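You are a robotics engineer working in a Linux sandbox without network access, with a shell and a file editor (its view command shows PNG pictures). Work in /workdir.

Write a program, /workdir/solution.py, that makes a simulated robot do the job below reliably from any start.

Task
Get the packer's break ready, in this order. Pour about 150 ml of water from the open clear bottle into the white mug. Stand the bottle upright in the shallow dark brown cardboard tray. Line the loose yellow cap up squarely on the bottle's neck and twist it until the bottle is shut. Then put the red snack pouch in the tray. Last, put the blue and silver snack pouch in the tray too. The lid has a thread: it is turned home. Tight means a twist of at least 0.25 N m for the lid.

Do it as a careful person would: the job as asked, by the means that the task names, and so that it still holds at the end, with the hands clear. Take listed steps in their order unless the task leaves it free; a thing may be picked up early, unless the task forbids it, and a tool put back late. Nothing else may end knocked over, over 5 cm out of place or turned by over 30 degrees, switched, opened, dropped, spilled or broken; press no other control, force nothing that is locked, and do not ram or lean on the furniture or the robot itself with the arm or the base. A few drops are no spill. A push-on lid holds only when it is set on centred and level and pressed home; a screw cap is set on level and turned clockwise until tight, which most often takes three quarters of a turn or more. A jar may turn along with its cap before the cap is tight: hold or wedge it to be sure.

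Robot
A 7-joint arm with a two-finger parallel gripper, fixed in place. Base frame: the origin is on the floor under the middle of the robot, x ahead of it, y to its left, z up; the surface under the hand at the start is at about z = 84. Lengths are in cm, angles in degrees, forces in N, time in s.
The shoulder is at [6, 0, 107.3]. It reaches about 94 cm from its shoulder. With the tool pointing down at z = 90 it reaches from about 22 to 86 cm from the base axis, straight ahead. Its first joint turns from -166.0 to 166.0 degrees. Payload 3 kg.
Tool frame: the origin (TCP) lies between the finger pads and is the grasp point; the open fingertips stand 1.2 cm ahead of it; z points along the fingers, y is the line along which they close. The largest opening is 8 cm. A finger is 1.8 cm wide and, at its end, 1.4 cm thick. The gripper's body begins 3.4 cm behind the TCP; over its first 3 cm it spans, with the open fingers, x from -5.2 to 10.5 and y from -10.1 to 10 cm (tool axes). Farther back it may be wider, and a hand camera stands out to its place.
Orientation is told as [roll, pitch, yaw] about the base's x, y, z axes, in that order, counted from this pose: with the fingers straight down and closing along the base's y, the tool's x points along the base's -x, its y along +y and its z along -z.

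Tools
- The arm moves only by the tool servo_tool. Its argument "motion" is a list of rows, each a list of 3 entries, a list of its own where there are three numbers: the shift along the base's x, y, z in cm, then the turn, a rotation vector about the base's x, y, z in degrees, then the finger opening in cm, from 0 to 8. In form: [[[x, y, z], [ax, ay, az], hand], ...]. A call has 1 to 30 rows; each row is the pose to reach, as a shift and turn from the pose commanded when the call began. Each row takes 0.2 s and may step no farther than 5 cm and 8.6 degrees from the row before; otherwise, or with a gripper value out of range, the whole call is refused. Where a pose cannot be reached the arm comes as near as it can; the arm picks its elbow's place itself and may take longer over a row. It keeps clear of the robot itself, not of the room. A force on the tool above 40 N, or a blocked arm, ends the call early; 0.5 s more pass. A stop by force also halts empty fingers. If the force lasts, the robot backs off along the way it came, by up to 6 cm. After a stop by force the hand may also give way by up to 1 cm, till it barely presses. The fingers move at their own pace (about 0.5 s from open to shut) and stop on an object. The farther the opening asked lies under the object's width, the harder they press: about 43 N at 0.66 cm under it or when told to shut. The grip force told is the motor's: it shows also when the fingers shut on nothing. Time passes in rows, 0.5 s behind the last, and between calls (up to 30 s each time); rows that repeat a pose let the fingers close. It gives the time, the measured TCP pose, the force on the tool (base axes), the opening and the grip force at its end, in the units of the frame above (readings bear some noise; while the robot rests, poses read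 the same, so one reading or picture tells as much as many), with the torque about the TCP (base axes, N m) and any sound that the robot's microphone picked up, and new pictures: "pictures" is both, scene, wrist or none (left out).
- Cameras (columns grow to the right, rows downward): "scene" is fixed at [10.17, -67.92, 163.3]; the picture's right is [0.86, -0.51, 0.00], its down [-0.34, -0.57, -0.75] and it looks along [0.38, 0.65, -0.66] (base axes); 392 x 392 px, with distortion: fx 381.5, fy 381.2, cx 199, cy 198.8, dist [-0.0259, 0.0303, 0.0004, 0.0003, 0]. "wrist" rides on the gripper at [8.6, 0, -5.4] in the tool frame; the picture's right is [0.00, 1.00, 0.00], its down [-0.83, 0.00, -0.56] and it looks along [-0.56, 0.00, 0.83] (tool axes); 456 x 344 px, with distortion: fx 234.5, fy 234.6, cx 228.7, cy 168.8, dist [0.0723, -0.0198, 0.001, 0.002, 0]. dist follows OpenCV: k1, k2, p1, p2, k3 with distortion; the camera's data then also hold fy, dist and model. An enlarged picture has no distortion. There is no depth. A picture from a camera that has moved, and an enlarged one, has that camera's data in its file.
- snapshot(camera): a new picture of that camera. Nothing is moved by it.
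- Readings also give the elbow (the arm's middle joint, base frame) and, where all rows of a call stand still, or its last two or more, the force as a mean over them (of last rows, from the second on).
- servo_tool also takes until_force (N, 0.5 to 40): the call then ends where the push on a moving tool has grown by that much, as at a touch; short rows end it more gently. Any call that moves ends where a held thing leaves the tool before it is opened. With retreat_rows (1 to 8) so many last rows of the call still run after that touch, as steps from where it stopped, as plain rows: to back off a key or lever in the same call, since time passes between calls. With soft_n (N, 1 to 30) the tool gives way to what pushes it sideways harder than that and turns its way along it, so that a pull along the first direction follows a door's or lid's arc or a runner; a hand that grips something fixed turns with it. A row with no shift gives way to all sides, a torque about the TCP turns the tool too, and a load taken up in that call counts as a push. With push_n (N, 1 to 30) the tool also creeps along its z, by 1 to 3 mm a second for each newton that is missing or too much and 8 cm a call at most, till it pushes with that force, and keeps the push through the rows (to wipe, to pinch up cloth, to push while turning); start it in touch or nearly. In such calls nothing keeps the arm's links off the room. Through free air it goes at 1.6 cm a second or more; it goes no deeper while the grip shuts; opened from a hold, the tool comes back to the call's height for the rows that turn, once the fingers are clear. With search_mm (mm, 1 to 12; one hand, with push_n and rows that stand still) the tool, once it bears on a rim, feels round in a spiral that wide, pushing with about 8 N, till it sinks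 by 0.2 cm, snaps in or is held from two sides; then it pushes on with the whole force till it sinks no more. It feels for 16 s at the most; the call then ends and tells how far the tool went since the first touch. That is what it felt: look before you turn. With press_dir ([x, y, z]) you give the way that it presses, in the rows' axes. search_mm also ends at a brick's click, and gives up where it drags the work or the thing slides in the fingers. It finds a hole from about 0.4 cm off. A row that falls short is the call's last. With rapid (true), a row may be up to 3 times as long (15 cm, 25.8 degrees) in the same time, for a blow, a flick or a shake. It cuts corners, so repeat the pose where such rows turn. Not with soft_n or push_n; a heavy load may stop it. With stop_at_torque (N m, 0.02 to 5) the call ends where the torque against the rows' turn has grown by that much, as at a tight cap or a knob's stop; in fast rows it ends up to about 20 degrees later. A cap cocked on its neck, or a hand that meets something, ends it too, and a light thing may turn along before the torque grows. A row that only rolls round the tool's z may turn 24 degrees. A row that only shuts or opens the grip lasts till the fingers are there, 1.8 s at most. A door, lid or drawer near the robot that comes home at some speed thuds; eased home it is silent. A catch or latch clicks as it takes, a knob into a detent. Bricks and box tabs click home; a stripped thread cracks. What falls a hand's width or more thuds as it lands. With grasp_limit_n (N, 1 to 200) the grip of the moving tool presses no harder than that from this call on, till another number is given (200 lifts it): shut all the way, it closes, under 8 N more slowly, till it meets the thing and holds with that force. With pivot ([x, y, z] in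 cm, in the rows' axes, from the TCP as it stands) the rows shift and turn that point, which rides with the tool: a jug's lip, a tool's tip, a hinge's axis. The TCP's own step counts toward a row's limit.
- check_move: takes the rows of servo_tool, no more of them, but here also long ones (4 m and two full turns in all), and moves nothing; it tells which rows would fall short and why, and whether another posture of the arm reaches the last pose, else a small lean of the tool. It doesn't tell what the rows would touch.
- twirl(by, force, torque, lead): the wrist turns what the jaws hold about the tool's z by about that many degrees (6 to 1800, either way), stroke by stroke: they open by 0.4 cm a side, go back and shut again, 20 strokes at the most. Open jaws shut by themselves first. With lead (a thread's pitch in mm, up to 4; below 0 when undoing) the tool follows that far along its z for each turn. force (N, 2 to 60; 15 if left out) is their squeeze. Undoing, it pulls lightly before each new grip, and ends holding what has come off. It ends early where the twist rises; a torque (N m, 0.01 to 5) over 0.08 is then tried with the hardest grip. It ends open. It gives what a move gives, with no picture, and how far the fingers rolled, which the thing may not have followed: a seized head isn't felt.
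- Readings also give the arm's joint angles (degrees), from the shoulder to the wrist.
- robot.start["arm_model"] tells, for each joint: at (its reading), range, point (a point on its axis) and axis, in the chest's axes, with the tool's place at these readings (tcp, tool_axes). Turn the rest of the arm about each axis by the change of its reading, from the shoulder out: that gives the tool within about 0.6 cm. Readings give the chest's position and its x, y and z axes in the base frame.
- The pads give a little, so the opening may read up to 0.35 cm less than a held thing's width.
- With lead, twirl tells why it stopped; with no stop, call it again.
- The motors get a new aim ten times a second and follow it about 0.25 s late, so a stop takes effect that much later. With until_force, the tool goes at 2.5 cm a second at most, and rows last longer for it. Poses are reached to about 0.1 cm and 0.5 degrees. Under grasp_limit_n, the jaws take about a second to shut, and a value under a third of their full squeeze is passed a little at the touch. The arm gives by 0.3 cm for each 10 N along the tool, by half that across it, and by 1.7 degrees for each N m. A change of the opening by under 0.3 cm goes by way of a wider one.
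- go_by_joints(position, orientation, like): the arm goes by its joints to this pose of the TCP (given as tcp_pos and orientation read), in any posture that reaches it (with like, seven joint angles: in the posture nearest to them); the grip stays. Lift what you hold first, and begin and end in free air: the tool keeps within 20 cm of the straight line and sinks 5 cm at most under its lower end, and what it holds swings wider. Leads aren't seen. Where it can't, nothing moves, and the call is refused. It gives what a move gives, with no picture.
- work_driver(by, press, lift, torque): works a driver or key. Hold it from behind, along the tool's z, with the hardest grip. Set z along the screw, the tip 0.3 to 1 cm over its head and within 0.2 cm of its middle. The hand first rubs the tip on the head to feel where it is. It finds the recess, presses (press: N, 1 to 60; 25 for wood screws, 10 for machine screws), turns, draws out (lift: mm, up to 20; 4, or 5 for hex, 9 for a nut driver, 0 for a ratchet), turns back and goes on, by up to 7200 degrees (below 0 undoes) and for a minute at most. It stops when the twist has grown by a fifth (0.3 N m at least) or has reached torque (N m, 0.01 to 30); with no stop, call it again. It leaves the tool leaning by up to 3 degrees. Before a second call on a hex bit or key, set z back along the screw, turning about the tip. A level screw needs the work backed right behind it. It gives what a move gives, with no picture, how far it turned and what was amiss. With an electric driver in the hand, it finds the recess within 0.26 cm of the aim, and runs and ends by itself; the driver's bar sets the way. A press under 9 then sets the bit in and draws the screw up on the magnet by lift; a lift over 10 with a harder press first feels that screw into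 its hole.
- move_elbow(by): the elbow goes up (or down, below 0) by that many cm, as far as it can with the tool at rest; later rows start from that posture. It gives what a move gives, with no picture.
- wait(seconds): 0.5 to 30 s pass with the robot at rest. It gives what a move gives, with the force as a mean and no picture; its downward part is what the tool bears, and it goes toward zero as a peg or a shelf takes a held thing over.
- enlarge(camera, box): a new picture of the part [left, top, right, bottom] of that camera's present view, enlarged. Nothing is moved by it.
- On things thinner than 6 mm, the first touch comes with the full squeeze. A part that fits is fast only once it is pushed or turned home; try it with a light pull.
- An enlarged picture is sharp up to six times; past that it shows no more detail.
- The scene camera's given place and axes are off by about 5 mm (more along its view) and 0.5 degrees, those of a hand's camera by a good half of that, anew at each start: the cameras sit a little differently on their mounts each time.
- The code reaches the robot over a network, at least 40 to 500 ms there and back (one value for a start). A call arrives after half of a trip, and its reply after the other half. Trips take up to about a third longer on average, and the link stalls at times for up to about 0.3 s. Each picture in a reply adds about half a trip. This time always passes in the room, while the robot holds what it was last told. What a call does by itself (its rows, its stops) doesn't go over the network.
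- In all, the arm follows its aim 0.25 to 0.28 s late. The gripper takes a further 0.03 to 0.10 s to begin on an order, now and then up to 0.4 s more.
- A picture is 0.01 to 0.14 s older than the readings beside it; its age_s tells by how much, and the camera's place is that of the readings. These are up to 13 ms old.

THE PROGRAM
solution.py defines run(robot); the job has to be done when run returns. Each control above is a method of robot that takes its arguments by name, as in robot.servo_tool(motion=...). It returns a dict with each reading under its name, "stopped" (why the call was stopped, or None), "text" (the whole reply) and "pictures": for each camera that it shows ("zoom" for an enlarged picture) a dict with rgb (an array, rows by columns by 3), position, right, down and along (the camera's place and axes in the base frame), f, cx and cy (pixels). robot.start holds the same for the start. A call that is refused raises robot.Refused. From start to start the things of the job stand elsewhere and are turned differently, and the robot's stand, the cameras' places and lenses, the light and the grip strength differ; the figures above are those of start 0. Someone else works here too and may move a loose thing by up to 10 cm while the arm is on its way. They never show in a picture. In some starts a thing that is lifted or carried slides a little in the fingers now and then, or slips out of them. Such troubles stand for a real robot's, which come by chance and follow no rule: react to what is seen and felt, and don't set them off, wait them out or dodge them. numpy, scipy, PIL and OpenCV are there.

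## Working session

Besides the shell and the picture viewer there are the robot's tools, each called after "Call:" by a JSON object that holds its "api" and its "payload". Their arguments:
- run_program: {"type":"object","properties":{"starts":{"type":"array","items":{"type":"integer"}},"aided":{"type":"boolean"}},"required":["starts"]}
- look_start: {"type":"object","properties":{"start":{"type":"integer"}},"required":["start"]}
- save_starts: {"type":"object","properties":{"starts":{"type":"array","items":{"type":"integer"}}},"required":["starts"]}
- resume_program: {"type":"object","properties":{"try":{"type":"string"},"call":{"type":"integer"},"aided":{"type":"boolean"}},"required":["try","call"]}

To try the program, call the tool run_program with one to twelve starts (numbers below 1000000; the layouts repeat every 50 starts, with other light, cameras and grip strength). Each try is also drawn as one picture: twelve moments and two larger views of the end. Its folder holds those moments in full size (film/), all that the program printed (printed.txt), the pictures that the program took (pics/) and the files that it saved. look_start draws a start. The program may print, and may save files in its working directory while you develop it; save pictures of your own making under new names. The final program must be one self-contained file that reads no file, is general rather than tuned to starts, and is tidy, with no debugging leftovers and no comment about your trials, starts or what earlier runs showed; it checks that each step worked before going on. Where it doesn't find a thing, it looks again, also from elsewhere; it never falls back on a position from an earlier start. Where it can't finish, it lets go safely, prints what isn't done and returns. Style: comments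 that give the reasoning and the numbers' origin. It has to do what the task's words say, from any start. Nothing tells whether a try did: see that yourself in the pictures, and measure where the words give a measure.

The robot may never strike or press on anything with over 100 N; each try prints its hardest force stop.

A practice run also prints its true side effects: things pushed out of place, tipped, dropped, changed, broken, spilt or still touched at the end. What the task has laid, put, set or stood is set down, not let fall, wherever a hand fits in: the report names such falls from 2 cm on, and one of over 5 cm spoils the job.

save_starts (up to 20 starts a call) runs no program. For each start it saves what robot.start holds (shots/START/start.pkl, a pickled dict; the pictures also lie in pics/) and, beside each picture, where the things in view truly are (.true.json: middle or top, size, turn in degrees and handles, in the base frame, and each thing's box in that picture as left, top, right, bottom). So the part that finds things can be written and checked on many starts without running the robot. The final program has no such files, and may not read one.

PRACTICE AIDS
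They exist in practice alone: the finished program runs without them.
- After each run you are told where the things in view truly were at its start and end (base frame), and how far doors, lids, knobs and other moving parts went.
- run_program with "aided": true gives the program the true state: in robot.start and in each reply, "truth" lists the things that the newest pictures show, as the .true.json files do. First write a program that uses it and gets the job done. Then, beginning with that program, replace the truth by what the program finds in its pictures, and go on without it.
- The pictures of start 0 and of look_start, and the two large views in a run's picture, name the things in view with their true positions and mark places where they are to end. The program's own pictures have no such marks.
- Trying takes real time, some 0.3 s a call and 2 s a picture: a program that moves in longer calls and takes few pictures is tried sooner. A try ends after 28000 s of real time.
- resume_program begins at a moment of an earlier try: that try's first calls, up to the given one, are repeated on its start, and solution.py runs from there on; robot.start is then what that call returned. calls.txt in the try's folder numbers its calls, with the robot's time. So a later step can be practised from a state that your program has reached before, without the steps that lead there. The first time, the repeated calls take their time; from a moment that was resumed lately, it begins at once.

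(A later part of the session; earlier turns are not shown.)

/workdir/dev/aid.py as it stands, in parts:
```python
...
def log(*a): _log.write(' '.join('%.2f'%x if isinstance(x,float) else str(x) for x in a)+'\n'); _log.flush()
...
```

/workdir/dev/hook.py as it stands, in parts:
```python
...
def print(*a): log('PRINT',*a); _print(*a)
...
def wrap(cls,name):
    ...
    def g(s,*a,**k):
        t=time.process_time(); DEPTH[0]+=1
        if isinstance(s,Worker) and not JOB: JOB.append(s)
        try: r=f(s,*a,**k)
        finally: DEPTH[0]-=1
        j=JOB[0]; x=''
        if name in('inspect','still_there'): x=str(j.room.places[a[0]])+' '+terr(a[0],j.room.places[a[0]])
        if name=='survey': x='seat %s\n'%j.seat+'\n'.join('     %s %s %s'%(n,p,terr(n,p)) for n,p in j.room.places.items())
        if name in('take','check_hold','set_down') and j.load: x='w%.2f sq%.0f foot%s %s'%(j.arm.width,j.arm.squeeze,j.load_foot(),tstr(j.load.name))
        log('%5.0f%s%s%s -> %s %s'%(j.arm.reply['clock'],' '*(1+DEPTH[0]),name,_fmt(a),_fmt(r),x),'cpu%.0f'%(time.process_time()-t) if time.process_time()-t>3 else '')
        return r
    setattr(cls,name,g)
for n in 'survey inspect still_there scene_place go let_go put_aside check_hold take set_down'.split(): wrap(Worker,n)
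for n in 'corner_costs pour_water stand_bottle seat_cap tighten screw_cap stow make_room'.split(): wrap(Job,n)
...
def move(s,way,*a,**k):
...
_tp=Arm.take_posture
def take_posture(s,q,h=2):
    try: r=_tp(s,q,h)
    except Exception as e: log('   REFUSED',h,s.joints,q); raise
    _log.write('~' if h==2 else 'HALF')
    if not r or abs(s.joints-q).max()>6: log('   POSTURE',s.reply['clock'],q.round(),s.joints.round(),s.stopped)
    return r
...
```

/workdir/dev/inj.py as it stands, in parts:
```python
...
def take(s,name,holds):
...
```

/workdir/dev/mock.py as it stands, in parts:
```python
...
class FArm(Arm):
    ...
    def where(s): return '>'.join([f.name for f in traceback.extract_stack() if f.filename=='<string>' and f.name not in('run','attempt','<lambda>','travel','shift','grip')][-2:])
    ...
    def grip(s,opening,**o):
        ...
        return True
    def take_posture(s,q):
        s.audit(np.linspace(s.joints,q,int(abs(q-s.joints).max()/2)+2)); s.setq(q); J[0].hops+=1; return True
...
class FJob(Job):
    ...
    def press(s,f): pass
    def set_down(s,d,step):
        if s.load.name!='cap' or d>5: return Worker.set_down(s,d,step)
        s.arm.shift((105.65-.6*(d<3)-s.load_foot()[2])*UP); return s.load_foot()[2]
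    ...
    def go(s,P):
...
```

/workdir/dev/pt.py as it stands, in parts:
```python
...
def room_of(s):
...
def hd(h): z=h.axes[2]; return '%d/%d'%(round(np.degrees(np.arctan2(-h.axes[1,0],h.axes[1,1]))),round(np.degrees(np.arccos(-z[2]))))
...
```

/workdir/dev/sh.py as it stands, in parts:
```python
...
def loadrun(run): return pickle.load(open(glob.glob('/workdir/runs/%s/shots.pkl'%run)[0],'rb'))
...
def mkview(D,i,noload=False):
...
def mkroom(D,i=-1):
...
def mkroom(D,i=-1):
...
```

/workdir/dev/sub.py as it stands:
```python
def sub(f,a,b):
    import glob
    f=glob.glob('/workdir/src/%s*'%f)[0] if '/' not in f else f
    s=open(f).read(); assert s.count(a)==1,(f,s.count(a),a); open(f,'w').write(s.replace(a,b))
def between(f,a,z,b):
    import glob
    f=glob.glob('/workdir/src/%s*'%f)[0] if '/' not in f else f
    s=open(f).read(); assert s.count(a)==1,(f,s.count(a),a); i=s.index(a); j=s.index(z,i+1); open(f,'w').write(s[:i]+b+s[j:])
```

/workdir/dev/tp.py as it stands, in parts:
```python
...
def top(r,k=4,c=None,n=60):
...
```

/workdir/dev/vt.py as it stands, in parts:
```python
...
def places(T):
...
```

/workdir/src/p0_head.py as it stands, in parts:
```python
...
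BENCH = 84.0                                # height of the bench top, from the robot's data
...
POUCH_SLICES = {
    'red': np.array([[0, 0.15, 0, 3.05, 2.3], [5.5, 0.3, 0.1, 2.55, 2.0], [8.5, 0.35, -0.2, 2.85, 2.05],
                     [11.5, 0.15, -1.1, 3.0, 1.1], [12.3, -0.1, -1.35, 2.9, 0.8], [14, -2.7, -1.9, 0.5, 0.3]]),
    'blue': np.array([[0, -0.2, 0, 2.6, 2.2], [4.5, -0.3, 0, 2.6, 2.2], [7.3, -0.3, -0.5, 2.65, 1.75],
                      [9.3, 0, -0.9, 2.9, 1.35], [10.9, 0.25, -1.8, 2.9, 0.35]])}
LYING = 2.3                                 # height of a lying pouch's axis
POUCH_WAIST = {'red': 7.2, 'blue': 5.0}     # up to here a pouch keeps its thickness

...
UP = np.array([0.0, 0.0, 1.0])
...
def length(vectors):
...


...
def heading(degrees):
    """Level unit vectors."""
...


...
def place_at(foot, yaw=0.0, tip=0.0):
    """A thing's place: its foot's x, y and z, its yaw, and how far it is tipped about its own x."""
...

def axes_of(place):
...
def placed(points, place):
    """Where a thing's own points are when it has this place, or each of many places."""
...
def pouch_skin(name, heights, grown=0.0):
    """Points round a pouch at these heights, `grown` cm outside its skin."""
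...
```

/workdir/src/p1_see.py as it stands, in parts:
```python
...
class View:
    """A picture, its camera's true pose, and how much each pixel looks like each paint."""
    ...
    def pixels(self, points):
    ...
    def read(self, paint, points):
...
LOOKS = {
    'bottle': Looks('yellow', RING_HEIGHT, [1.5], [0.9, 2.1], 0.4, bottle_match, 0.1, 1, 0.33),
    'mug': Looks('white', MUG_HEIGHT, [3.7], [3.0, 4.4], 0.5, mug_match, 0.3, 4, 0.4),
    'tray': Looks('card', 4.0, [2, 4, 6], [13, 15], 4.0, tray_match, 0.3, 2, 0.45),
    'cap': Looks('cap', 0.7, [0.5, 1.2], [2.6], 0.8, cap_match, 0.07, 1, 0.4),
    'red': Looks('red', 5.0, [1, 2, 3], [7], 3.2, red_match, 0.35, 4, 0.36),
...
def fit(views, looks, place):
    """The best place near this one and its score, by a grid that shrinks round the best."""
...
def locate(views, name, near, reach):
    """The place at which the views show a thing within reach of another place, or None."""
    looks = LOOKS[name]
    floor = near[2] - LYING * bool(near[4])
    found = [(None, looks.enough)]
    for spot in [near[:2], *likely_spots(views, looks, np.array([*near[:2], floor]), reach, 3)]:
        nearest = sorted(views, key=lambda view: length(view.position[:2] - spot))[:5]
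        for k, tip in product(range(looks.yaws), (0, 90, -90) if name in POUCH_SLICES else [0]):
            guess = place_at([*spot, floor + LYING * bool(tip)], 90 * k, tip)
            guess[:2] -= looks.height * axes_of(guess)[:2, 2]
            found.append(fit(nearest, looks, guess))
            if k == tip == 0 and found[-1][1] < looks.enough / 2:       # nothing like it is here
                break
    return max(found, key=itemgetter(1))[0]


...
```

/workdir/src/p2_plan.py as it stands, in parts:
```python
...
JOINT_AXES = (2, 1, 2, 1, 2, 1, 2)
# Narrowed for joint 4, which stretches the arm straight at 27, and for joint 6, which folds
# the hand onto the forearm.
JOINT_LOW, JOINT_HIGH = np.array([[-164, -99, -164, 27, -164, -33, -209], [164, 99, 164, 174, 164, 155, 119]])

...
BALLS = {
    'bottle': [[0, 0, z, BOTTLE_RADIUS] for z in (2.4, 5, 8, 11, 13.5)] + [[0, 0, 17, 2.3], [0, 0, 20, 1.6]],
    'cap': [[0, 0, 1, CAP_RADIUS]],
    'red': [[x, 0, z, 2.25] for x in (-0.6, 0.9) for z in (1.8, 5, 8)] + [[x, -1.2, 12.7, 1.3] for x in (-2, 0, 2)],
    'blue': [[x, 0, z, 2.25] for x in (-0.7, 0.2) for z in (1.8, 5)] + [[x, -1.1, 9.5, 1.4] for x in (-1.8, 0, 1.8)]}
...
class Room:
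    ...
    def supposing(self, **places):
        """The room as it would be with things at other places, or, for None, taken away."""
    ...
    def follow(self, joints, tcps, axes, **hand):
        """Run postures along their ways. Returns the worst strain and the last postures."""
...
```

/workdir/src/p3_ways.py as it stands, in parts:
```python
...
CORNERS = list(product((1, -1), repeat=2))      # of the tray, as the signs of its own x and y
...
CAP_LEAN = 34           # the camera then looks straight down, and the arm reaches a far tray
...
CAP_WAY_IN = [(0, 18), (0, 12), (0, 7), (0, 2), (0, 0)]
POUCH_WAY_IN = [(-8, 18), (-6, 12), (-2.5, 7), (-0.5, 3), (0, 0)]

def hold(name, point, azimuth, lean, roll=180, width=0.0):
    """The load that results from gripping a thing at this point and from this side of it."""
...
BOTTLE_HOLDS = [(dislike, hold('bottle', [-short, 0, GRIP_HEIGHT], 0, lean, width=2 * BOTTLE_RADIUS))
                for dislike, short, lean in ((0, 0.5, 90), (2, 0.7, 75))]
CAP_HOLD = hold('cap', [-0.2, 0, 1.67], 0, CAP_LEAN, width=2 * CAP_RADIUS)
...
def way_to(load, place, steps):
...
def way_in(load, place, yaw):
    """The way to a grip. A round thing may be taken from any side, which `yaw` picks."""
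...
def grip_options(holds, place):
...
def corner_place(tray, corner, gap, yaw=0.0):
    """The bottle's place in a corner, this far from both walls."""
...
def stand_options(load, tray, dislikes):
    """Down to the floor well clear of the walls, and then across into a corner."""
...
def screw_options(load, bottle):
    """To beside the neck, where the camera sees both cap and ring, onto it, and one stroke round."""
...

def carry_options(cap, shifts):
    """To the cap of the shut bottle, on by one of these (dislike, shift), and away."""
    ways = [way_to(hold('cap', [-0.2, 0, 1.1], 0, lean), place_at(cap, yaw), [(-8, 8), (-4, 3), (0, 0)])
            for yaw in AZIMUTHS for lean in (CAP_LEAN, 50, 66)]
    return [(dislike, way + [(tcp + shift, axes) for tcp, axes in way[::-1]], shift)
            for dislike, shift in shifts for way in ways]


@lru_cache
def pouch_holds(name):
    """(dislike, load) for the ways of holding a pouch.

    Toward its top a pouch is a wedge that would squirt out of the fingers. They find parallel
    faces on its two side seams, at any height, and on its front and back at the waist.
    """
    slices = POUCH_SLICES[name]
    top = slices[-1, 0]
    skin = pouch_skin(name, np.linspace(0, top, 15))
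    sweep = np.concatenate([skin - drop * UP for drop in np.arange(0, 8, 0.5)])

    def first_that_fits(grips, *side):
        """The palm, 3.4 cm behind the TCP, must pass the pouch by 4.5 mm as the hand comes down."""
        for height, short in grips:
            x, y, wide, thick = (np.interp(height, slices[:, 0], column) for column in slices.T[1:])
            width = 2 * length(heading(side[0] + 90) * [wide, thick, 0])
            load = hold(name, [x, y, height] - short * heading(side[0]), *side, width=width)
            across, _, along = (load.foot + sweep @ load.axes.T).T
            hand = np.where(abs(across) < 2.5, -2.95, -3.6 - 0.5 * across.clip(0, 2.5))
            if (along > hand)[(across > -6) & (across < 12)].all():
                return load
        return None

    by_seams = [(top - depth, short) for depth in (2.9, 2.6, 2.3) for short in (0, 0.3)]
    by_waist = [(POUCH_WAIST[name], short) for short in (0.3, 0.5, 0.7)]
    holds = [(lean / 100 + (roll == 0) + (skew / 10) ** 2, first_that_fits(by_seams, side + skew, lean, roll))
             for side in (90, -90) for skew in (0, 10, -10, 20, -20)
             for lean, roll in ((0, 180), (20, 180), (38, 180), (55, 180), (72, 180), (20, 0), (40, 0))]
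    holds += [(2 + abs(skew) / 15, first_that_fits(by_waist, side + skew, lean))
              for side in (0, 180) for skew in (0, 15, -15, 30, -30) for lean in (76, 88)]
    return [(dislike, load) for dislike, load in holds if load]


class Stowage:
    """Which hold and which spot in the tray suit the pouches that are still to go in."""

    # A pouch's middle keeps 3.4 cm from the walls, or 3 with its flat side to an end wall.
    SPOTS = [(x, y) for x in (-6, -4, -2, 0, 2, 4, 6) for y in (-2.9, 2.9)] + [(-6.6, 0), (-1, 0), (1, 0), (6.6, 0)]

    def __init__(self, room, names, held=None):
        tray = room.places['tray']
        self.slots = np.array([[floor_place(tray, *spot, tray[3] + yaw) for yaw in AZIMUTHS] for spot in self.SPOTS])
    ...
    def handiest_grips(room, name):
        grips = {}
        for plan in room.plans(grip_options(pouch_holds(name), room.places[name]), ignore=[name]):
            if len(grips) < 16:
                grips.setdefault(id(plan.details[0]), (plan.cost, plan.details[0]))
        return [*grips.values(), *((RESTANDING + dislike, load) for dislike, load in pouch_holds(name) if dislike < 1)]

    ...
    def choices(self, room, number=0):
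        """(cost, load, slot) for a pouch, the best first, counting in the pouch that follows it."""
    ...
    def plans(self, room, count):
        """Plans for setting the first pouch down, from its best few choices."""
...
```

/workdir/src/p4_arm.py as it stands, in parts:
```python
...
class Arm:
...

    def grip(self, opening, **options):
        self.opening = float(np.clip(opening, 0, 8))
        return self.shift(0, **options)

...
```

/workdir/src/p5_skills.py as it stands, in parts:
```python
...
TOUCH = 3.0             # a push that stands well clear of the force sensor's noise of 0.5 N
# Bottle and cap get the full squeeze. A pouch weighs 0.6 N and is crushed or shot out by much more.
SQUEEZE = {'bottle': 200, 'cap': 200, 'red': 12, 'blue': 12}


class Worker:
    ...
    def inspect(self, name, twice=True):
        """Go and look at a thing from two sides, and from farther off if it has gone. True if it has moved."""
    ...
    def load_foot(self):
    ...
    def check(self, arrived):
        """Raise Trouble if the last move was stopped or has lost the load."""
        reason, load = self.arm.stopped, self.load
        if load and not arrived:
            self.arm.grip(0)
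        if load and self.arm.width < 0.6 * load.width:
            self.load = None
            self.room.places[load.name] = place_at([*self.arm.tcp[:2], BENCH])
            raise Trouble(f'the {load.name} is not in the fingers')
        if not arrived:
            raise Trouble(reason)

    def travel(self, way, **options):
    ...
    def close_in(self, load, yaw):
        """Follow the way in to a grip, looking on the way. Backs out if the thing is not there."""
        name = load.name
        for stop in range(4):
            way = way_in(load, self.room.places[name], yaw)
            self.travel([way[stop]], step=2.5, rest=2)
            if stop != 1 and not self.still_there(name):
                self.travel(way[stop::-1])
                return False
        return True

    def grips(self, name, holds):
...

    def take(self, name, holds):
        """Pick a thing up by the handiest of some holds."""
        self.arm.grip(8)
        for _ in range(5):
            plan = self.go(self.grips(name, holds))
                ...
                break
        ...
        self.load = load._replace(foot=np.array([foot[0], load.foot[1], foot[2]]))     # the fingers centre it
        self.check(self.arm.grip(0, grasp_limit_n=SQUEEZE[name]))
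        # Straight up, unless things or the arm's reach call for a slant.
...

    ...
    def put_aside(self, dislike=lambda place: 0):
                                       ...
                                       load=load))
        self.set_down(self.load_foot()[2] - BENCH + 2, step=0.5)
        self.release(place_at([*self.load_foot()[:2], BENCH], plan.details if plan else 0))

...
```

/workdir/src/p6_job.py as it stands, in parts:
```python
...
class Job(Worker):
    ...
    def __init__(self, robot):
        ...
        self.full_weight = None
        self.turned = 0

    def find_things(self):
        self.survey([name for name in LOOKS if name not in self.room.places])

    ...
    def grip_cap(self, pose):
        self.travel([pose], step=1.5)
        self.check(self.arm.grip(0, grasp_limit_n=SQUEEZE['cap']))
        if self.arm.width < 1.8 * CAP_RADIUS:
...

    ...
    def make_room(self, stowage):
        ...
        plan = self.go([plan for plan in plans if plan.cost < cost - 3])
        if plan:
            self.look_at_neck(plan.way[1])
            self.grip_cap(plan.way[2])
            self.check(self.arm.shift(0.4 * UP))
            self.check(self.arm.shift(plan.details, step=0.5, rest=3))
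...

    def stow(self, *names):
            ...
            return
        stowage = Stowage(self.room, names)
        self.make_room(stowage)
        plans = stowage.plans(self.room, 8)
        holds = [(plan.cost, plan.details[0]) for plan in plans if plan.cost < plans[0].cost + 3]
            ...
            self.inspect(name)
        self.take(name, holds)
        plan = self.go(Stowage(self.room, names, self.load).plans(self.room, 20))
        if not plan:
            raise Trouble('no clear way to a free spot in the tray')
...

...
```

```bash
cd /workdir/dev; cp -r ../src /tmp/src_before_holds; python3 - <<'E'
from sub import *
between('p3','@lru_cache\ndef pouch_holds','class Stowage','''@lru_cache
def pouch_holds(name):
    """(dislike, load) for the ways of holding a pouch.

    Toward its top a pouch is a wedge that would squirt out of the fingers. Across its side seams
    it has a waist and flares above that, so it hangs there even if it slides. Its front and
    back are parallel only lower down, and hold it by friction alone.
    """
    slices = POUCH_SLICES[name]
    belly, waist, flare = POUCH_GRIPS[name]
    skin = pouch_skin(name, np.linspace(0, slices[-1, 0], 15))
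    sweep = np.concatenate([skin - drop * UP for drop in np.arange(0, 8, 0.5)])

    def deepest(dislike, grips, *side):
        """The palm, 3.4 cm behind the TCP, must pass the pouch by 4.5 mm as the hand comes down."""
        for height, short in grips:
            x, y, wide, thick = (np.interp(height, slices[:, 0], column) for column in slices.T[1:])
            width = 2 * length(heading(side[0] + 90) * [wide, thick, 0])
            load = hold(name, [x, y, height] - short * heading(side[0]), *side, width=width)
            across, _, along = (load.foot + sweep @ load.axes.T).T
            hand = np.where(abs(across) < 2.5, -2.95, -3.6 - 0.5 * across.clip(0, 2.5))
            if (along > hand)[(across > -6) & (across < 12)].all():
                return [(dislike + np.interp(height, (waist, flare, flare + 2), (0, 2, 14)), load)]
        return []

    by_seams = list(product(np.arange(waist, slices[-1, 0] - 2.2, 0.3), (0, 0.3)))
    by_belly = [(belly, short) for short in (0.3, 0.5, 0.7)]
    leans = [(lean, 180) for lean in (0, 20, 30, 40, 54, 70, 82)] + [(20, 0), (40, 0)]
    holds = []
    for side, skew, (lean, roll) in product((90, -90), (0, 10, -10, 20, -20), leans):
        holds += deepest(lean / 100 + (roll == 0) + (skew / 9) ** 2, by_seams, side + skew, lean, roll)
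    for side, skew, lean in product((0, 180), (0, 15, -15, 30, -30), (76, 88)):
        holds += deepest(3 + abs(skew) / 15, by_belly, side + skew, lean)
    return holds


''')
sub('p0',"POUCH_WAIST = {'red': 7.2, 'blue': 5.0}     # up to here a pouch keeps its thickness",
"""# Heights up to which a pouch keeps its thickness, and between which it flares across the seams.
POUCH_GRIPS = {'red': (7.0, 8.2, 10.2), 'blue': (5.2, 7.4, 9.0)}""")
sub('p2','[164, 99, 164, 174, 164, 155, 119]','[164, 99, 164, 168, 164, 155, 119]')
sub('p2',"""# Narrowed for joint 4, which stretches the arm straight at 27, and for joint 6, which folds
# the hand onto the forearm.""","""# Narrowed for joint 4, which stretches the arm straight at 27, and where joints 4 and 6 would
# fold the arm onto itself.""")
sub('p3','in pouch_holds(name) if dislike < 1)]','in pouch_holds(name) if dislike < 1.5)]')
E
cat > pt2.py <<'E'
exec(open('pt.py').read().split("if __name__")[0])
def hh(l): return hd(l)+'h%.1f'%-(l.foot@l.axes)[2]
if not sys.argv[1:]:
  for name in POUCH_SLICES: print([(hh(l),round(float(d),1)) for d,l in pouch_holds(name) if hd(l).split('/')[0] in('90','-90','0','180')])
for s in map(int,sys.argv[1:]):
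    r=room_of(s); P=r.places; o=[]; t0=time.time(); BH=BOTTLE_HOLDS[0][1]; r=r.supposing(bottle=None)
    S=Stowage(r.supposing(cap=None),['red','blue']); res=[]
    for c in CORNERS:
        A=r.plans(stand_options(BH,P['tray'],{c:0}),load=BH)
        r2=r.supposing(bottle=corner_place(P['tray'],c,0),cap=None)
        B=r2.plans(screw_options(CAP_HOLD,r2.places['bottle']),ignore=['bottle'])
        if A and B:
            C=S.choices(r2)
            if C:
                g=r2.plans(grip_options([(0,C[0][1])],P['red']),ignore=['red'])
                res.append((A[0].cost+B[0].cost+min(C[0][0],20)/3,'%4.1f %s%s'%(C[0][0],hh(C[0][1]),'' if g else ' RESTAND')))
            else: res.append((A[0].cost+B[0].cost+7,'NO'))
    print('%2d'%s,'r%.0f t%.0f'%(length(P['red'][:2]-[6,0]),length(P['tray'][:2]-[6,0])),' | '.join('%.0f: %s'%x for x in sorted(res)[:2]),flush=True)
E
export OMP_NUM_THREADS=1 OPENBLAS_NUM_THREADS=1; python3 pt2.py; (python3 pt2.py $(seq 0 19) > /tmp/a.txt &  python3 pt2.py $(seq 20 39) > /tmp/b.txt; wait); cat /tmp/a.txt /tmp/b.txt
```

```text
[('-90/0h11.2', 8.0), ('-90/20h11.2', 8.2), ('-90/30h11.2', 8.3), ('-90/40h11.2', 8.4), ('-90/54h10.6', 4.9), ('-90/70h8.2', 0.7), ('-90/82h8.2', 0.8), ('90/20h11.2', 9.2), ('90/40h11.2', 9.4), ('90/0h11.2', 8.0), ('90/20h9.7', 1.7), ('90/30h8.5', 0.6), ('90/40h8.2', 0.4), ('90/54h8.2', 0.5), ('90/70h8.2', 0.7), ('90/82h8.2', 0.8), ('-90/20h9.7', 2.7), ('-90/40h8.2', 1.4), ('180/88h7.0', 3.0), ('0/76h7.0', 3.0), ('0/88h7.0', 3.0)]
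[('-90/0h8.0', 0.7), ('-90/20h8.3', 1.3), ('-90/30h8.3', 1.4), ('-90/40h8.3', 1.5), ('-90/54h7.7', 0.9), ('-90/70h7.4', 0.7), ('-90/82h7.4', 0.8), ('90/20h8.3', 2.3), ('90/40h8.3', 2.5), ('90/0h8.0', 0.7), ('90/20h7.4', 0.2), ('90/30h7.4', 0.3), ('90/40h7.4', 0.4), ('90/54h7.4', 0.5), ('90/70h7.4', 0.7), ('90/82h7.4', 0.8), ('-90/20h7.4', 1.2), ('-90/40h7.4', 1.4), ('180/76h5.2', 3.0), ('180/88h5.2', 3.0), ('0/88h5.2', 3.0)]
Still running in the background as job /tmp/bash_jobs.1000/4857df76be99 (pid 9347).
```

```bash
cat /tmp/a.txt /tmp/b.txt; cd /workdir/dev; cat sh.py
```

```text
 0 r65 t82 9:  9.8 90/40h8.2 | 9: 11.5 90/54h8.2
 1 r58 t88 12: 12.0 90/40h8.2 | 12: 106.2 90/54h8.2
 2 r77 t79 8: 11.6 90/40h8.2 | 8:  9.8 90/40h8.2
 3 r57 t76 9: 10.9 90/40h8.2 | 9: 12.5 90/20h9.7
 4 r73 t74 9:  9.5 90/54h8.2 | 9: 13.7 90/20h9.7
 5 r84 t64 7: 11.2 90/54h8.2 | 7: 10.9 90/54h8.2
 6 r75 t81 10:  9.9 -80/54h9.7 | 10:  9.4 -80/54h9.7
 7 r83 t89 13: 115.9 -80/40h10.9 | 16: 22.5 -80/54h9.7
 8 r70 t84 12: 135.2 100/54h8.2 | 12: 133.7 80/54h8.2
 9 r66 t89 13: 138.3 -90/54h10.6 | 14: 19.2 -90/54h10.6
10 r77 t75 10: 18.9 -90/54h10.6 RESTAND | 10: 15.3 -90/54h10.6 RESTAND
11 r69 t82 9: 11.9 -80/54h9.7 | 10: 14.0 -80/54h9.7
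12 r72 t71 7:  7.9 90/40h8.2 | 8:  7.4 90/54h8.2
13 r58 t70 11: 17.2 90/40h8.2 | 11: 16.4 90/54h8.2
14 r71 t83 9: 10.3 90/40h8.2 | 9: 10.0 90/54h8.2
15 r91 t86 12: 154.5 0/76h7.0 | 12: 45.9 -110/40h8.2
16 r60 t83 9:  8.7 90/40h8.2 | 10: 10.1 90/40h8.2
17 r60 t74 7: 11.5 90/40h8.2 | 8:  9.5 90/40h8.2
18 r72 t78 9: 11.3 90/40h8.2 | 9: 10.5 90/54h8.2
19 r90 t83 12: 56.2 90/30h8.5 RESTAND | 12: 22.2 -70/54h9.7
20 r66 t86 12: 109.9 -80/54h9.7 | 12: 20.7 90/30h8.5
21 r66 t87 14: 21.5 90/54h8.2 | 15: 21.2 90/40h8.2
22 r54 t73 7: 11.1 90/40h8.2 | 9: 10.9 90/40h8.2
23 r71 t76 9: 13.1 -80/54h9.7 | 10: 12.1 -80/54h9.7
24 r68 t82 11: 15.5 100/30h8.5 | 12: 14.7 100/30h8.5
25 r62 t75 10: 12.6 100/40h8.2 | 13: 18.1 -90/54h10.6
26 r82 t80 10: 15.1 70/54h8.2 | 10: 15.6 70/54h8.2 RESTAND
27 r76 t84 12: 51.2 -80/30h10.9 | 12: 30.1 -80/40h10.9
28 r59 t82 9: 11.7 90/40h8.2 | 10: 13.1 80/54h8.2
29 r79 t68 7: 11.5 -80/54h9.7 RESTAND | 7: 11.7 -80/54h9.7
30 r63 t63 6:  9.1 90/30h8.5 | 7:  9.0 90/30h8.5
31 r74 t61 6:  9.1 90/30h8.5 | 7: 10.5 90/30h8.5
32 r55 t83 12: 59.7 90/30h8.5 | 12: 24.5 90/40h8.2
33 r87 t84 9:  9.6 90/40h8.2 | 10: 10.5 90/54h8.2
34 r55 t71 7: 10.4 90/40h8.2 | 7: 10.8 90/40h8.2
35 r81 t82 12: 27.5 -80/54h9.7 | 13: 34.7 -80/54h9.7
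36 r83 t79 11: 27.7 110/30h10.9 | 12: 22.3 110/30h10.9
37 r74 t82 11: 10.2 90/40h8.2 | 12: 42.3 90/20h9.7
38 r74 t83 11: 40.6 80/20h9.7 | 11: 28.9 90/30h8.5
39 r87 t77 9: 14.0 80/54h8.2 | 10: 16.1 80/54h8.2
# show shots: python3 dev/sh.py run cols name i j k ...
import sys,pickle,glob,numpy as np,cv2
exec(''.join(open(f).read() for f in sorted(glob.glob('/workdir/src/p*.py'))))
np.set_printoptions(precision=2,suppress=True,linewidth=200)
def loadrun(run): return pickle.load(open(glob.glob('/workdir/runs/%s/shots.pkl'%run)[0],'rb'))
class FA: pass
def mkview(D,i,noload=False):
    s=D['shots'][i]; w=Worker.__new__(Worker); w.arm=FA(); w.arm.width=s['width']; w.grey=D['grey']; w.seat=D['seat']; w.load=None if noload or not s['load'] else Load(*s['load'])
    w.room=Room(); w.room.places=s['places']
    return w.as_view(s['pic'],w.load)
def tpl(T,n):
    v=T[n]; p=np.array([*v['centre'][:2],84,v['yaw'],0])
    if n=='mug': p[:3]-=1.9*heading(p[3])
    return p
def grid(ims,cols):
    while len(ims)%cols: ims.append(ims[0]*0)
    return np.vstack([np.hstack(ims[k:k+cols]) for k in range(0,len(ims),cols)])
if __name__=='__main__':
    D=loadrun(sys.argv[1]); cols=int(sys.argv[2]); paint=sys.argv[3]; ims=[]
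    for i in map(int,sys.argv[4:]):
        im=D['shots'][i]['pic']['rgb'].copy(); cv2.putText(im,str(i),(5,20),0,.7,(255,0,255),2); ims.append(im)
        if paint!='-':
            p=mkview(D,i).paints[paint]; q=np.repeat((np.nan_to_num(p)*255).clip(0,255).astype(np.uint8)[...,None],3,2); q[np.isnan(p)]=(0,0,120); ims.append(q)
    cv2.imwrite('/workdir/dev/t.png',grid(ims,cols)[...,::-1])
def mkroom(D,i=-1):
    r=Room(); r.places={k:v.copy() for k,v in D['shots'][i]['places'].items()}
    r.clutter=ndimage.distance_transform_edt(~(np.arange(70)<D['H'][...,None]))+.2; r.mapped=True; return r
def mkroom(D,i=-1):
    r=Room(); r.places={k:v.copy() for k,v in D['shots'][15]['places'].items()}
    if D['H'].max()==0: r.map_clutter([mkview(D,k) for k in range(15)])
    else: r.clutter=ndimage.distance_transform_edt(~(np.arange(70)<D['H'][...,None]))+.2; r.mapped=True
    r.places={k:v.copy() for k,v in D['shots'][i]['places'].items()}; return r
```

```bash
cd /workdir/dev; grep -B3 "no clear way" ../runs/030_start{127,205,217}/log.txt | grep -v "go(" | cut -c1-220 | head -30; cat > t_ly.py <<'E'
from tp import *
ims=[]
for run,name in(('030_start127','blue'),('030_start205','red'),('030_start217','red')):
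    D=loadrun(run); r=mkroom(D); r.places=D['places']; T=D['shots'][-1]['T']
    print(run,T[name],r.places[name])
    ims.append(cv2.resize(top(r,c=np.array(T[name]['centre'][:2]),n=30),(344,344))[...,::-1])
    c=np.array(T[name]['centre'])
    k=max(range(len(D['shots'])),key=lambda i:(length(np.array(D['shots'][i]['T'][name]['centre'])-c)<1 if name in D['shots'][i]['T'] else 0)*100-length(View(D['shots'][i]['pic'],D['grey']).pixels(c)-[228,172])/10)
    ims[-1]=np.hstack([ims[-1],D['shots'][k]['pic']['rgb']])
cv2.imwrite('t.png',np.vstack(ims)[...,::-1])
E
python3 t_ly.py
```

```text
../runs/030_start127/log.txt-<blu 0.74 #32>  522  inspect(blue) -> False [ 75.01   3.85  86.3   42.62 -90.  ] ERR 3.61 -4.05 3 tilt103 cpu6
../runs/030_start127/log.txt:X TROUBLE no clear way to the blue 522:[ 10.6  -7.9 -12.2] y-36 t103 w7.99 f0 [61.05 -0.32 98.07]
--
../runs/030_start127/log.txt-<blu 0.75 #40>  602  inspect(blue) -> False [ 75.05   3.94  86.3   43.51 -90.  ] ERR 3.65 -3.96 4 tilt103 cpu5
../runs/030_start127/log.txt:X TROUBLE no clear way to the blue 602:[ 10.6  -7.9 -12.1] y-36 t103 w7.94 f0 [61.06 -0.33 98.04]
--
../runs/030_start127/log.txt-<blu 0.76 #48>  733  inspect(blue) -> False [ 74.99   3.81  86.3   42.15 -90.  ] ERR 3.59 -4.09 3 tilt103 cpu6
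../runs/030_start127/log.txt:X TROUBLE no clear way to the blue 733:[ 10.6  -7.9 -12.3] y-36 t103 w8.00 f0 [61.04 -0.26 98.16]
--
../runs/030_start205/log.txt-<red 0.84 #34>  541  inspect(red) -> False [ 65.37  56.62  86.3  258.08  90.  ] ERR 7.37 -1.48 0 tilt91 cpu5
../runs/030_start205/log.txt:X TROUBLE no clear way to the red 541:[ 13.   -2.4 -11.6] y169 t91 w7.99 f0 [55.62 45.07 98.04]
--
../runs/030_start205/log.txt-<red 0.80 #42>  601  inspect(red) -> False [ 65.11  56.67  86.3  258.28  90.  ] ERR 7.11 -1.43 0 tilt91 cpu4
../runs/030_start205/log.txt:X TROUBLE no clear way to the red 601:[ 14.2  -3.1 -11.6] y138 t91 w7.99 f0 [62.5  44.24 97.97]
--
../runs/030_start217/log.txt-<red 0.85 #34>  498  inspect(red) -> False [33.84 50.59 86.3  16.03 90.  ] ERR -2.16 7.29 0 tilt91 cpu4
../runs/030_start217/log.txt:X TROUBLE no clear way to the red 498:[ 11.2  -2.6 -11.5] y-147 t91 w8.02 f0 [46.13 37.91 97.9 ]
--
../runs/030_start217/log.txt-<red 0.86 #42>  614  inspect(red) -> False [33.85 50.55 86.3  15.75 90.  ] ERR -2.15 7.25 -1 tilt91 cpu4
../runs/030_start217/log.txt:X TROUBLE no clear way to the red 614:[ 11.2  -2.4 -11.6] y-147 t91 w7.99 f0 [46.16 38.05 98.02]
030_start127 {'name': 'snack pouch', 'centre': [71.4, 7.9, 85.9], 'size': [6.4, 4.9, 11.0], 'yaw': 39.0, 'tilt': 103, 'foot_top_z': [81.9, 89.9]} [71.4  7.9 84.  39.   0. ]
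030_start205 {'name': 'snack pouch', 'centre': [58.0, 58.1, 86.4], 'size': [6.3, 5.1, 14.1], 'yaw': -101.0, 'tilt': 91, 'foot_top_z': [83.8, 89.1]} [  58.    58.1   84.  -101.     0. ]
030_start217 {'name': 'snack pouch', 'centre': [36.0, 43.3, 86.4], 'size': [6.3, 5.1, 14.1], 'yaw': 17.0, 'tilt': 91, 'foot_top_z': [83.8, 89.1]} [36.  43.3 84.  17.   0. ]
```

View /workdir/dev/t.png

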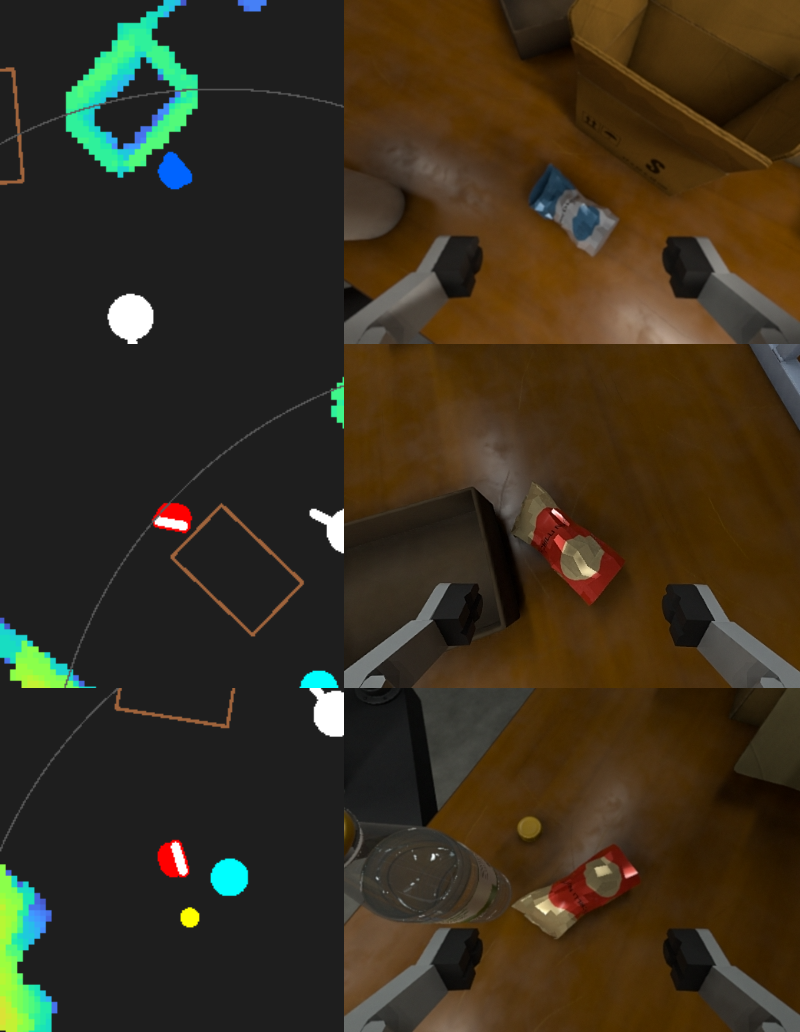

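```bash
cd /workdir; python3 - <<'E'
import glob,re,numpy as np
R={'red':[],'blue':[]}
for f in sorted(glob.glob('runs/02[45]*/log.txt')):
    seq=[]
    for l in open(f):
        m=re.search(r'<(\S+) #.*(still_there|inspect)\((red|blue)\) -> (\w+).*ERR (\S+) (\S+) (\S+)$',l.strip())
        if m:
            seq.append('%s%s %.2f/%s'%(m.group(2)[0],m.group(4)[0],np.hypot(float(m.group(5)),float(m.group(6))),m.group(7))); n=m.group(3)
        if ' take(' in l and seq: print(f[5:17],n,*seq[-4:]); seq=[]
E
```

```text
025_start202 red sF 0.11/-1 sT 0.03/0 sT 0.03/-1 sT 0.14/0
025_start202 blue sF 3.08/-6 sT 0.15/2 sT 0.06/1 sT 0.30/-7
025_start204 red sT 0.19/3 sT 0.26/3 sT 0.31/3
025_start205 red sF 3.23/8 sT 0.38/1 sT 0.36/1 sT 0.41/1
025_start205 blue sF 3.14/-4 sT 0.04/0 sT 0.06/0 sT 0.12/-2
025_start211 red sT 0.10/0 sT 0.09/-1 sT 0.08/0
025_start211 blue sT 0.44/-5 sT 0.44/-5 sT 0.44/-5
025_start211 blue sT 0.21/0 sT 0.19/-1 sT 0.18/-4
025_start214 red sF 0.09/0 sT 0.14/1 sT 0.04/-1 sT 0.16/1
025_start214 blue sT 0.18/0 sT 0.13/-1 sT 0.21/-4
025_start217 red sF 0.32/-5 sT 0.19/0 sT 0.11/-1 sT 0.06/2
025_start217 blue sT 0.20/-2 sT 0.20/-3 sT 0.33/-7
025_start217 blue sT 0.04/-3 sT 0.06/-2 sT 0.09/-3
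```

```bash
cd /workdir; grep -n -B3 -A2 STOP runs/025_start217/log.txt | cut -c1-250 | head -30; grep -h STOP runs/02[0-5]*/log.txt | cut -c1-150 | sed 's/STOP [0-9.]* \[.*\]//' | sort | uniq -c
```

```text
59-<0.76 #35>  368   still_there(cap) -> True [26.07 40.22 84.    0.    0.  ] ERR -0.03 -0.08 0 
60-<0.62 #36>  371   still_there(cap) -> True [26.03 40.22 84.    0.    0.  ] ERR -0.07 -0.08 0 
61-<0.69 #37>  373   still_there(cap) -> True [26.06 40.18 84.    0.    0.  ] ERR -0.04 -0.12 0 
62:   STOP 376.60 [25.75 40.19 85.52] stopped in row 17: the force on the tool passed its limit at 40 N (the readings are from after the stop); the commanded pose is now the measured one
63-  381  take(cap,[1]) -> None w3.07 sq39 foot[26.01 40.19 96.04] cap[26.1, 40.2, 96.7] y-46 t0 
64-~~  386  go([51]) -> Plan(1.7 (0,70) q[  50    7  -16  109  -27   39 -128])  
      1     stopped in row 17: the force on the tool passed its limit at 40 N (the readings are from after the stop); the comma
      1     stopped in row 1: the held thing left the tool; the commanded pose is now the measured one
      1     stopped in row 25: the held thing left the tool; the commanded pose is now the measured one
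      2     stopped in row 9: the held thing left the tool; the commanded pose is now the measured one
```

```bash
cd /workdir; grep -A14 "left the tool" runs/025_start204/log.txt | cut -c1-200; cd dev; cat > t_ln.py <<'E'
from tp import *
D=loadrun('025_start204'); n=len(D['shots']); print(n,D['shots'][-1]['T']['red'],D['places'])
V=[mkview(D,i) for i in (n-2,n-1)]
for i in range(n-1,40,-1):
    p=D['shots'][i]; c=np.array(p['T']['red']['centre']); v=View(p['pic'],D['grey'])
    if i>n-12: print(i,v.pixels(c).round(),length(v.position-c).round())
E
python3 t_ln.py
```

```text
~   POSTURE 640.50 [ 70.  17. -22. 102. -60.  34. -92.] [ 67.  17. -19. 101. -61.  35. -91.] the held thing left the tool; the commanded pose is now the measured one
   STOP 641.40 [ 56.58  52.92 112.99] stopped in row 1: the held thing left the tool; the commanded pose is now the measured one
PRINT Trouble: the red is not in the fingers
  645 let_go() -> None  
~  648  go([187]) -> Plan(3.1 None q[ 72  24 -15  95 -51  58 -79])  
<tra 0.73 #63>  650 inspect(tray) -> False [56.53 53.06 84.   38.    0.  ] ERR -0.07 0.06 0 
~  656  go([135]) -> Plan(1.0 None q[  48   21    6   85  -53   53 -101])  
<cap 0.62 #65>  658 inspect(bottle) -> False [62.71 54.85 84.4   0.    0.  ] ERR 0.01 0.05 0 
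~  662   go([174]) -> Plan(0.1 None q[ 82  29 -29  97 -47  50 -78])  
<red 0.44 #67>~~~  675    go([111]) -> Plan(0.7 None q[  31   22    0  108 -101    1  -78])  
<red 0.52 #69>  677   inspect(red) -> True [ 69.2   42.83  86.3   48.22 -90.  ] ERR 5.90 -3.97 160 tilt58 cpu4
  677  inspect(red) -> True [ 69.2   42.83  86.3   48.22 -90.  ] ERR 5.90 -3.97 160 tilt58 cpu7
  677  make_room(<<run_path>.Stowage object at 0x7fc7e0d55220>) -> None  
  696   go([0]) -> None  
~  699    go([104]) -> Plan(0.7 None q[   7   26   29  108 -101   10  -87])  
<red 0.50 #71>  702   inspect(red) -> False [ 69.35  43.42  86.3  235.63  90.  ] ERR 6.05 -3.38 -12 tilt58 cpu3
96 {'name': 'snack pouch', 'centre': [63.3, 46.8, 89.8], 'size': [6.3, 5.1, 14.1], 'yaw': -112.0, 'tilt': 58, 'foot_top_z': [83.3, 96.3]} {'mug': array([43.01, 32.47, 84.  , 48.7 ,  0.  ]), 'tray': array([56.48, 52.99, 84.  , 38.  ,  0.  ]), 'blue': array([54.37, 29.69, 84.  , 14.8 ,  0.  ]), 'bottle': array([62.8 , 54.75, 84.4 ,  0.  ,  0.  ]), 'cap': array([ 62.8 ,  54.75, 104.73,   0.  ,   0.  ]), 'red': array([ 69.42,  43.41,  86.3 , 235.69,  90.  ])}
95 [267. 116.] 21.0
94 [212. 215.] 21.0
93 [269. 117.] 21.0
92 [212. 214.] 21.0
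91 [304. 161.] 41.0
90 [276. 211.] 41.0
89 [343.  77.] 35.0
88 [292. 161.] 31.0
87 [266. 118.] 21.0
86 [212. 214.] 21.0
85 [266. 116.] 21.0
```

```bash
cd /workdir/dev; cat >> t_ln.py <<'E'
import time
ims=[v.picture['rgb'].copy() for v in V]
for tip in (0,30,45,60,75,90,-60):
    best=(None,0)
    for k in range(4):
        g=place_at([64,46.5,84+LYING*abs(np.sin(np.radians(tip)))],90*k,tip); g[:2]-=5*axes_of(g)[:2,2]
        best=max(best,fit(V,LOOKS['red'],g),key=itemgetter(1))
    print(tip,*best)
cv2.imwrite('t.png',np.hstack(ims)[...,::-1])
E
python3 t_ln.py | tail -7
```

```text
0 [ 64.58  45.13  84.   -37.96   0.  ] 0.4201355809750764
30 [ 65.48  47.23  85.15 270.79  30.  ] 0.5390416554042271
45 [ 68.38  43.97  85.63 246.48  45.  ] 0.6167273410530978
60 [ 69.18  43.76  85.99 243.21  60.  ] 0.7228092763615751
75 [ 69.34  43.45  86.22 237.78  75.  ] 0.6023466322157118
90 [ 69.44  43.41  86.3  235.72  90.  ] 0.5226339257281759
-60 [ 68.33  43.44  85.99  61.47 -60.  ] 0.6590256898299508
```

View /workdir/dev/t.png

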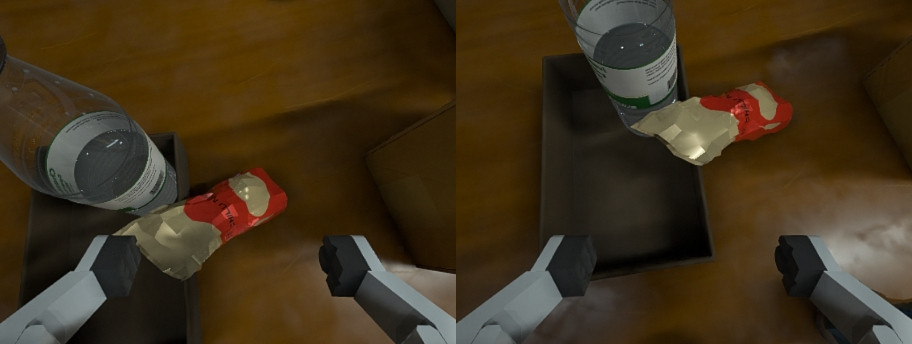

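```bash
cd /workdir/dev; python3 - <<'E'
from sub import *
sub('p1',"""        for k, tip in product(range(looks.yaws), (0, 90, -90) if name in POUCH_SLICES else [0]):""",
"""        # A pouch that has fallen lies on its front or back, or leans on something.
        for k, tip in product(range(looks.yaws), (0, 90, -90, 60, -60) if name in POUCH_SLICES else [0]):""")
sub('p3',"POUCH_WAY_IN = [(-8, 18), (-6, 12), (-2.5, 7), (-0.5, 3), (0, 0)]","POUCH_WAY_IN = [(-8, 18), (-6, 12), (-2.5, 7.5), (0, 0)]")
between('p3','def carry_options','@lru_cache','''def shift_options(top, shifts):
    """With the fingertips to the top of a thing, on by one of these (dislike, shift), and away."""
    ways = [way_to(hold('cap', [-0.2, 0, 1.1], 0, lean), place_at(top, yaw), [(-8, 8), (-4, 3), (0, 0)])
            for yaw in AZIMUTHS for lean in (CAP_LEAN, 50, 66)]
    return [(dislike, way + [(tcp + shift, axes) for tcp, axes in way[::-1]], shift)
            for dislike, shift in shifts for way in ways]


def drag_options(room, name, spots):
    """Onto a fallen pouch, and with it toward one of these spots: the more room it gains, the better."""
    balls, place = np.array(BALLS[name]), room.places[name]
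    top, shifts = placed(4 * UP[None], place)[0] + LYING * UP, []
    for spot, distance in product(spots, (7, 14)):
        shift = (spot - top) * [1, 1, 0]
        shift *= distance / max(length(shift), distance)
        track = placed(balls[:, :3], np.linspace(place, place + place_at(shift), 9))
        gaps = room.gaps(track, balls[:, 3], [name], off_bench=slice(0)).min(1)
        if gaps.min() > min(gaps[0], 0) - 0.3 and length(shift) > 4:
            shifts.append((max(12 - gaps[-1], 0), shift))
    return shift_options(top, shifts)


''')
sub('p6','carry_options(cap, shifts)','shift_options(cap, shifts)')
sub('p5',"""# Bottle and cap get the full squeeze. A pouch weighs 0.6 N and is crushed or shot out by much more.
SQUEEZE = {'bottle': 200, 'cap': 200, 'red': 12, 'blue': 12}
""","")
sub('p6',"self.arm.grip(0, grasp_limit_n=SQUEEZE['cap'])","self.arm.grip(0)")
sub('p4',"""    def grip(self, opening, **options):
        self.opening = float(np.clip(opening, 0, 8))
        return self.shift(0, **options)""","""    def grip(self, opening):
        self.opening = opening
        return self.shift(0)""")
sub('p5',"""        for stop in range(4):
            way = way_in(load, self.room.places[name], yaw)""","""        for stop in range(len(way_in(load, self.room.places[name], yaw)) - 1):
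            way = way_in(load, self.room.places[name], yaw)""")
sub('p5','''    def take(self, name, holds):
        """Pick a thing up by the handiest of some holds."""''','''    def grasp(self, name, holds):
        """Shut the fingers on a thing, by the handiest of some holds."""''')
between('p5',"        self.check(self.arm.grip(0, grasp_limit_n=SQUEEZE[name]))","    def set_down",'''        self.check(self.arm.grip(0))

    def lift(self):
        """Straight up, unless things or the arm's reach call for a slant."""
        tcp, axes = self.arm.tcp, self.arm.axes
        ends = tcp + 12 * UP - np.outer([0, 6, 12], axes[:, 2] * [1, 1, 0])
        strains, _ = self.room.follow(np.tile(self.arm.joints, (3, 1)), np.linspace(tcp, ends, 7, axis=1)[:, 1:],
                                      np.tile(axes, (3, 6, 1, 1)), load=self.load)
        self.travel([(ends[np.argmin(strains + [0, 1, 2])], axes)], step=2, rest=2)

    def take(self, name, holds):
        self.grasp(name, holds)
        self.lift()

    def drag_clear(self, name):
        """Draw a fallen pouch into the open, under the shut fingertips."""
        plan = self.go(self.room.plans(drag_options(self.room, name, self.free_spots), ignore=[name]))
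        if plan:
            self.arm.grip(0)
            tcp, axes = plan.way[2]
            self.arm.move([plan.way[1], (tcp + UP, axes), (tcp - 1.5 * UP, axes)], step=0.3, until_force=TOUCH)
            self.arm.shift(plan.details, step=0.4, until_force=4 * TOUCH)
            self.travel([(self.arm.tcp + tcp - plan.way[3][0], axes) for tcp, _ in plan.way[4:]], step=2)
            self.arm.grip(8)
            self.room.places[name][:3] += plan.details
            self.inspect(name)

''')
sub('p5',"""        self.set_down(self.load_foot()[2] - BENCH + 2, step=0.5)
""","""        if plan:
            self.travel(plan.way[1:3], step=2.5)
        self.set_down(self.load_foot()[2] - BENCH + 2, step=0.5)
""")
sub('p6',"""            return
        stowage = Stowage(self.room, names)
""","""            return
        self.reached_for[name] += 1
        if self.room.places[name][4] and (self.reached_for[name] > 2 or not self.grips(name, pouch_holds(name))):
            self.drag_clear(name)
        stowage = Stowage(self.room, names)
""")
sub('p6',"""        self.take(name, holds)
        plan = self.go(Stowage(self.room, names, self.load).plans(self.room, 20))
""","""        self.grasp(name, holds)
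        plans = Stowage(self.room, names, self.load).plans(self.room, 20)
        self.lift()
        plan = self.go(plans)
""")
sub('p6',"""        self.turned = 0

    def find_things""","""        self.turned = 0
        self.reached_for = dict.fromkeys(POUCH_SLICES, 0)

    def find_things""")
sub('/workdir/dev/hook.py',"'survey inspect still_there scene_place go let_go put_aside check_hold take set_down'","'survey inspect still_there scene_place go let_go put_aside check_hold lift set_down drag_clear'")
sub('/workdir/dev/hook.py',"if name in('take','check_hold'","if name in('lift','check_hold'")
sub('/workdir/dev/mock.py',"def take_posture(s,q):","def take_posture(s,q,h=2):")
E
cat lg.py
```

```text
# digest of a run's log: python3 dev/lg.py 021
import sys,glob,re
for f in sorted(glob.glob('/workdir/runs/%s*/log.txt'%sys.argv[1])):
    t=open(f).read(); print('==',f.split('/')[-2])
    sc={}
    for m in re.finditer(r'<(\w\w\w) ([\d.]+) #(\d+)>\s+\d+\s+(\w+)|<(\w\w\w) ([\d.]+) #(\d+)>',t):
        if m.group(4)!='scene_place': sc.setdefault(m.group(1) or m.group(5),[]).append((float(m.group(2) or m.group(6)),int(m.group(3) or m.group(7))))
    for m in re.finditer(r'<(-?[\d.]+) #(\d+)>(?:<[^>]*>)?\s+\d+\s+still_there\((\w+)',t): sc.setdefault('s'+m.group(3)[:3],[]).append((float(m.group(1)),int(m.group(2))))
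    print(' min',' '.join('%s %.2f#%d'%(k,*min(v)) for k,v in sc.items()))
    w=[float(x) for x in re.findall(r'weigh\((?:8|2\d)\) -> ([\d.]+)',t)]
    print(' weights',w,'ml %.0f'%((w[0]-w[-1])*102) if w else '','| sq',re.findall(r'sq(\d+)',t)[:1],'| costs',' '.join(re.findall(r'Plan\(([\d.]+) [^N]',t)),'| seat tries',len(re.findall(r'set_down\(1.85\)',t)))
    rel=[int(x) for x in re.findall(r'TURN.* rel (\d+)',t)]; b=re.findall(r'set_down\(1.20\).* y(-?\d+)',t); c=re.findall(r'set_down\(1.85\).* y(-?\d+)',t)
    print(' rel0',(int(b[-1])-int(c[-1]))%360 if b and c else '',rel)
    for l in t.splitlines():
        e=re.search(r'ERR (\S+) (\S+) (\S+)',l)
        if re.search(r'PRINT [^T]|PRINT Tr|NUDGED|STOP|SHORT|REFUSED|HALF|SOUND|Error|still_there\S+ -> False|inspect\S+ -> True| go\S+ -> None|tilt[3-9]|tilt\d\d',l) or e and (max(abs(float(e.group(1))),abs(float(e.group(2))))>.55 or abs(int(e.group(3)))>12): print('  ',re.sub(r'\s+',' ',l)[:170])
```

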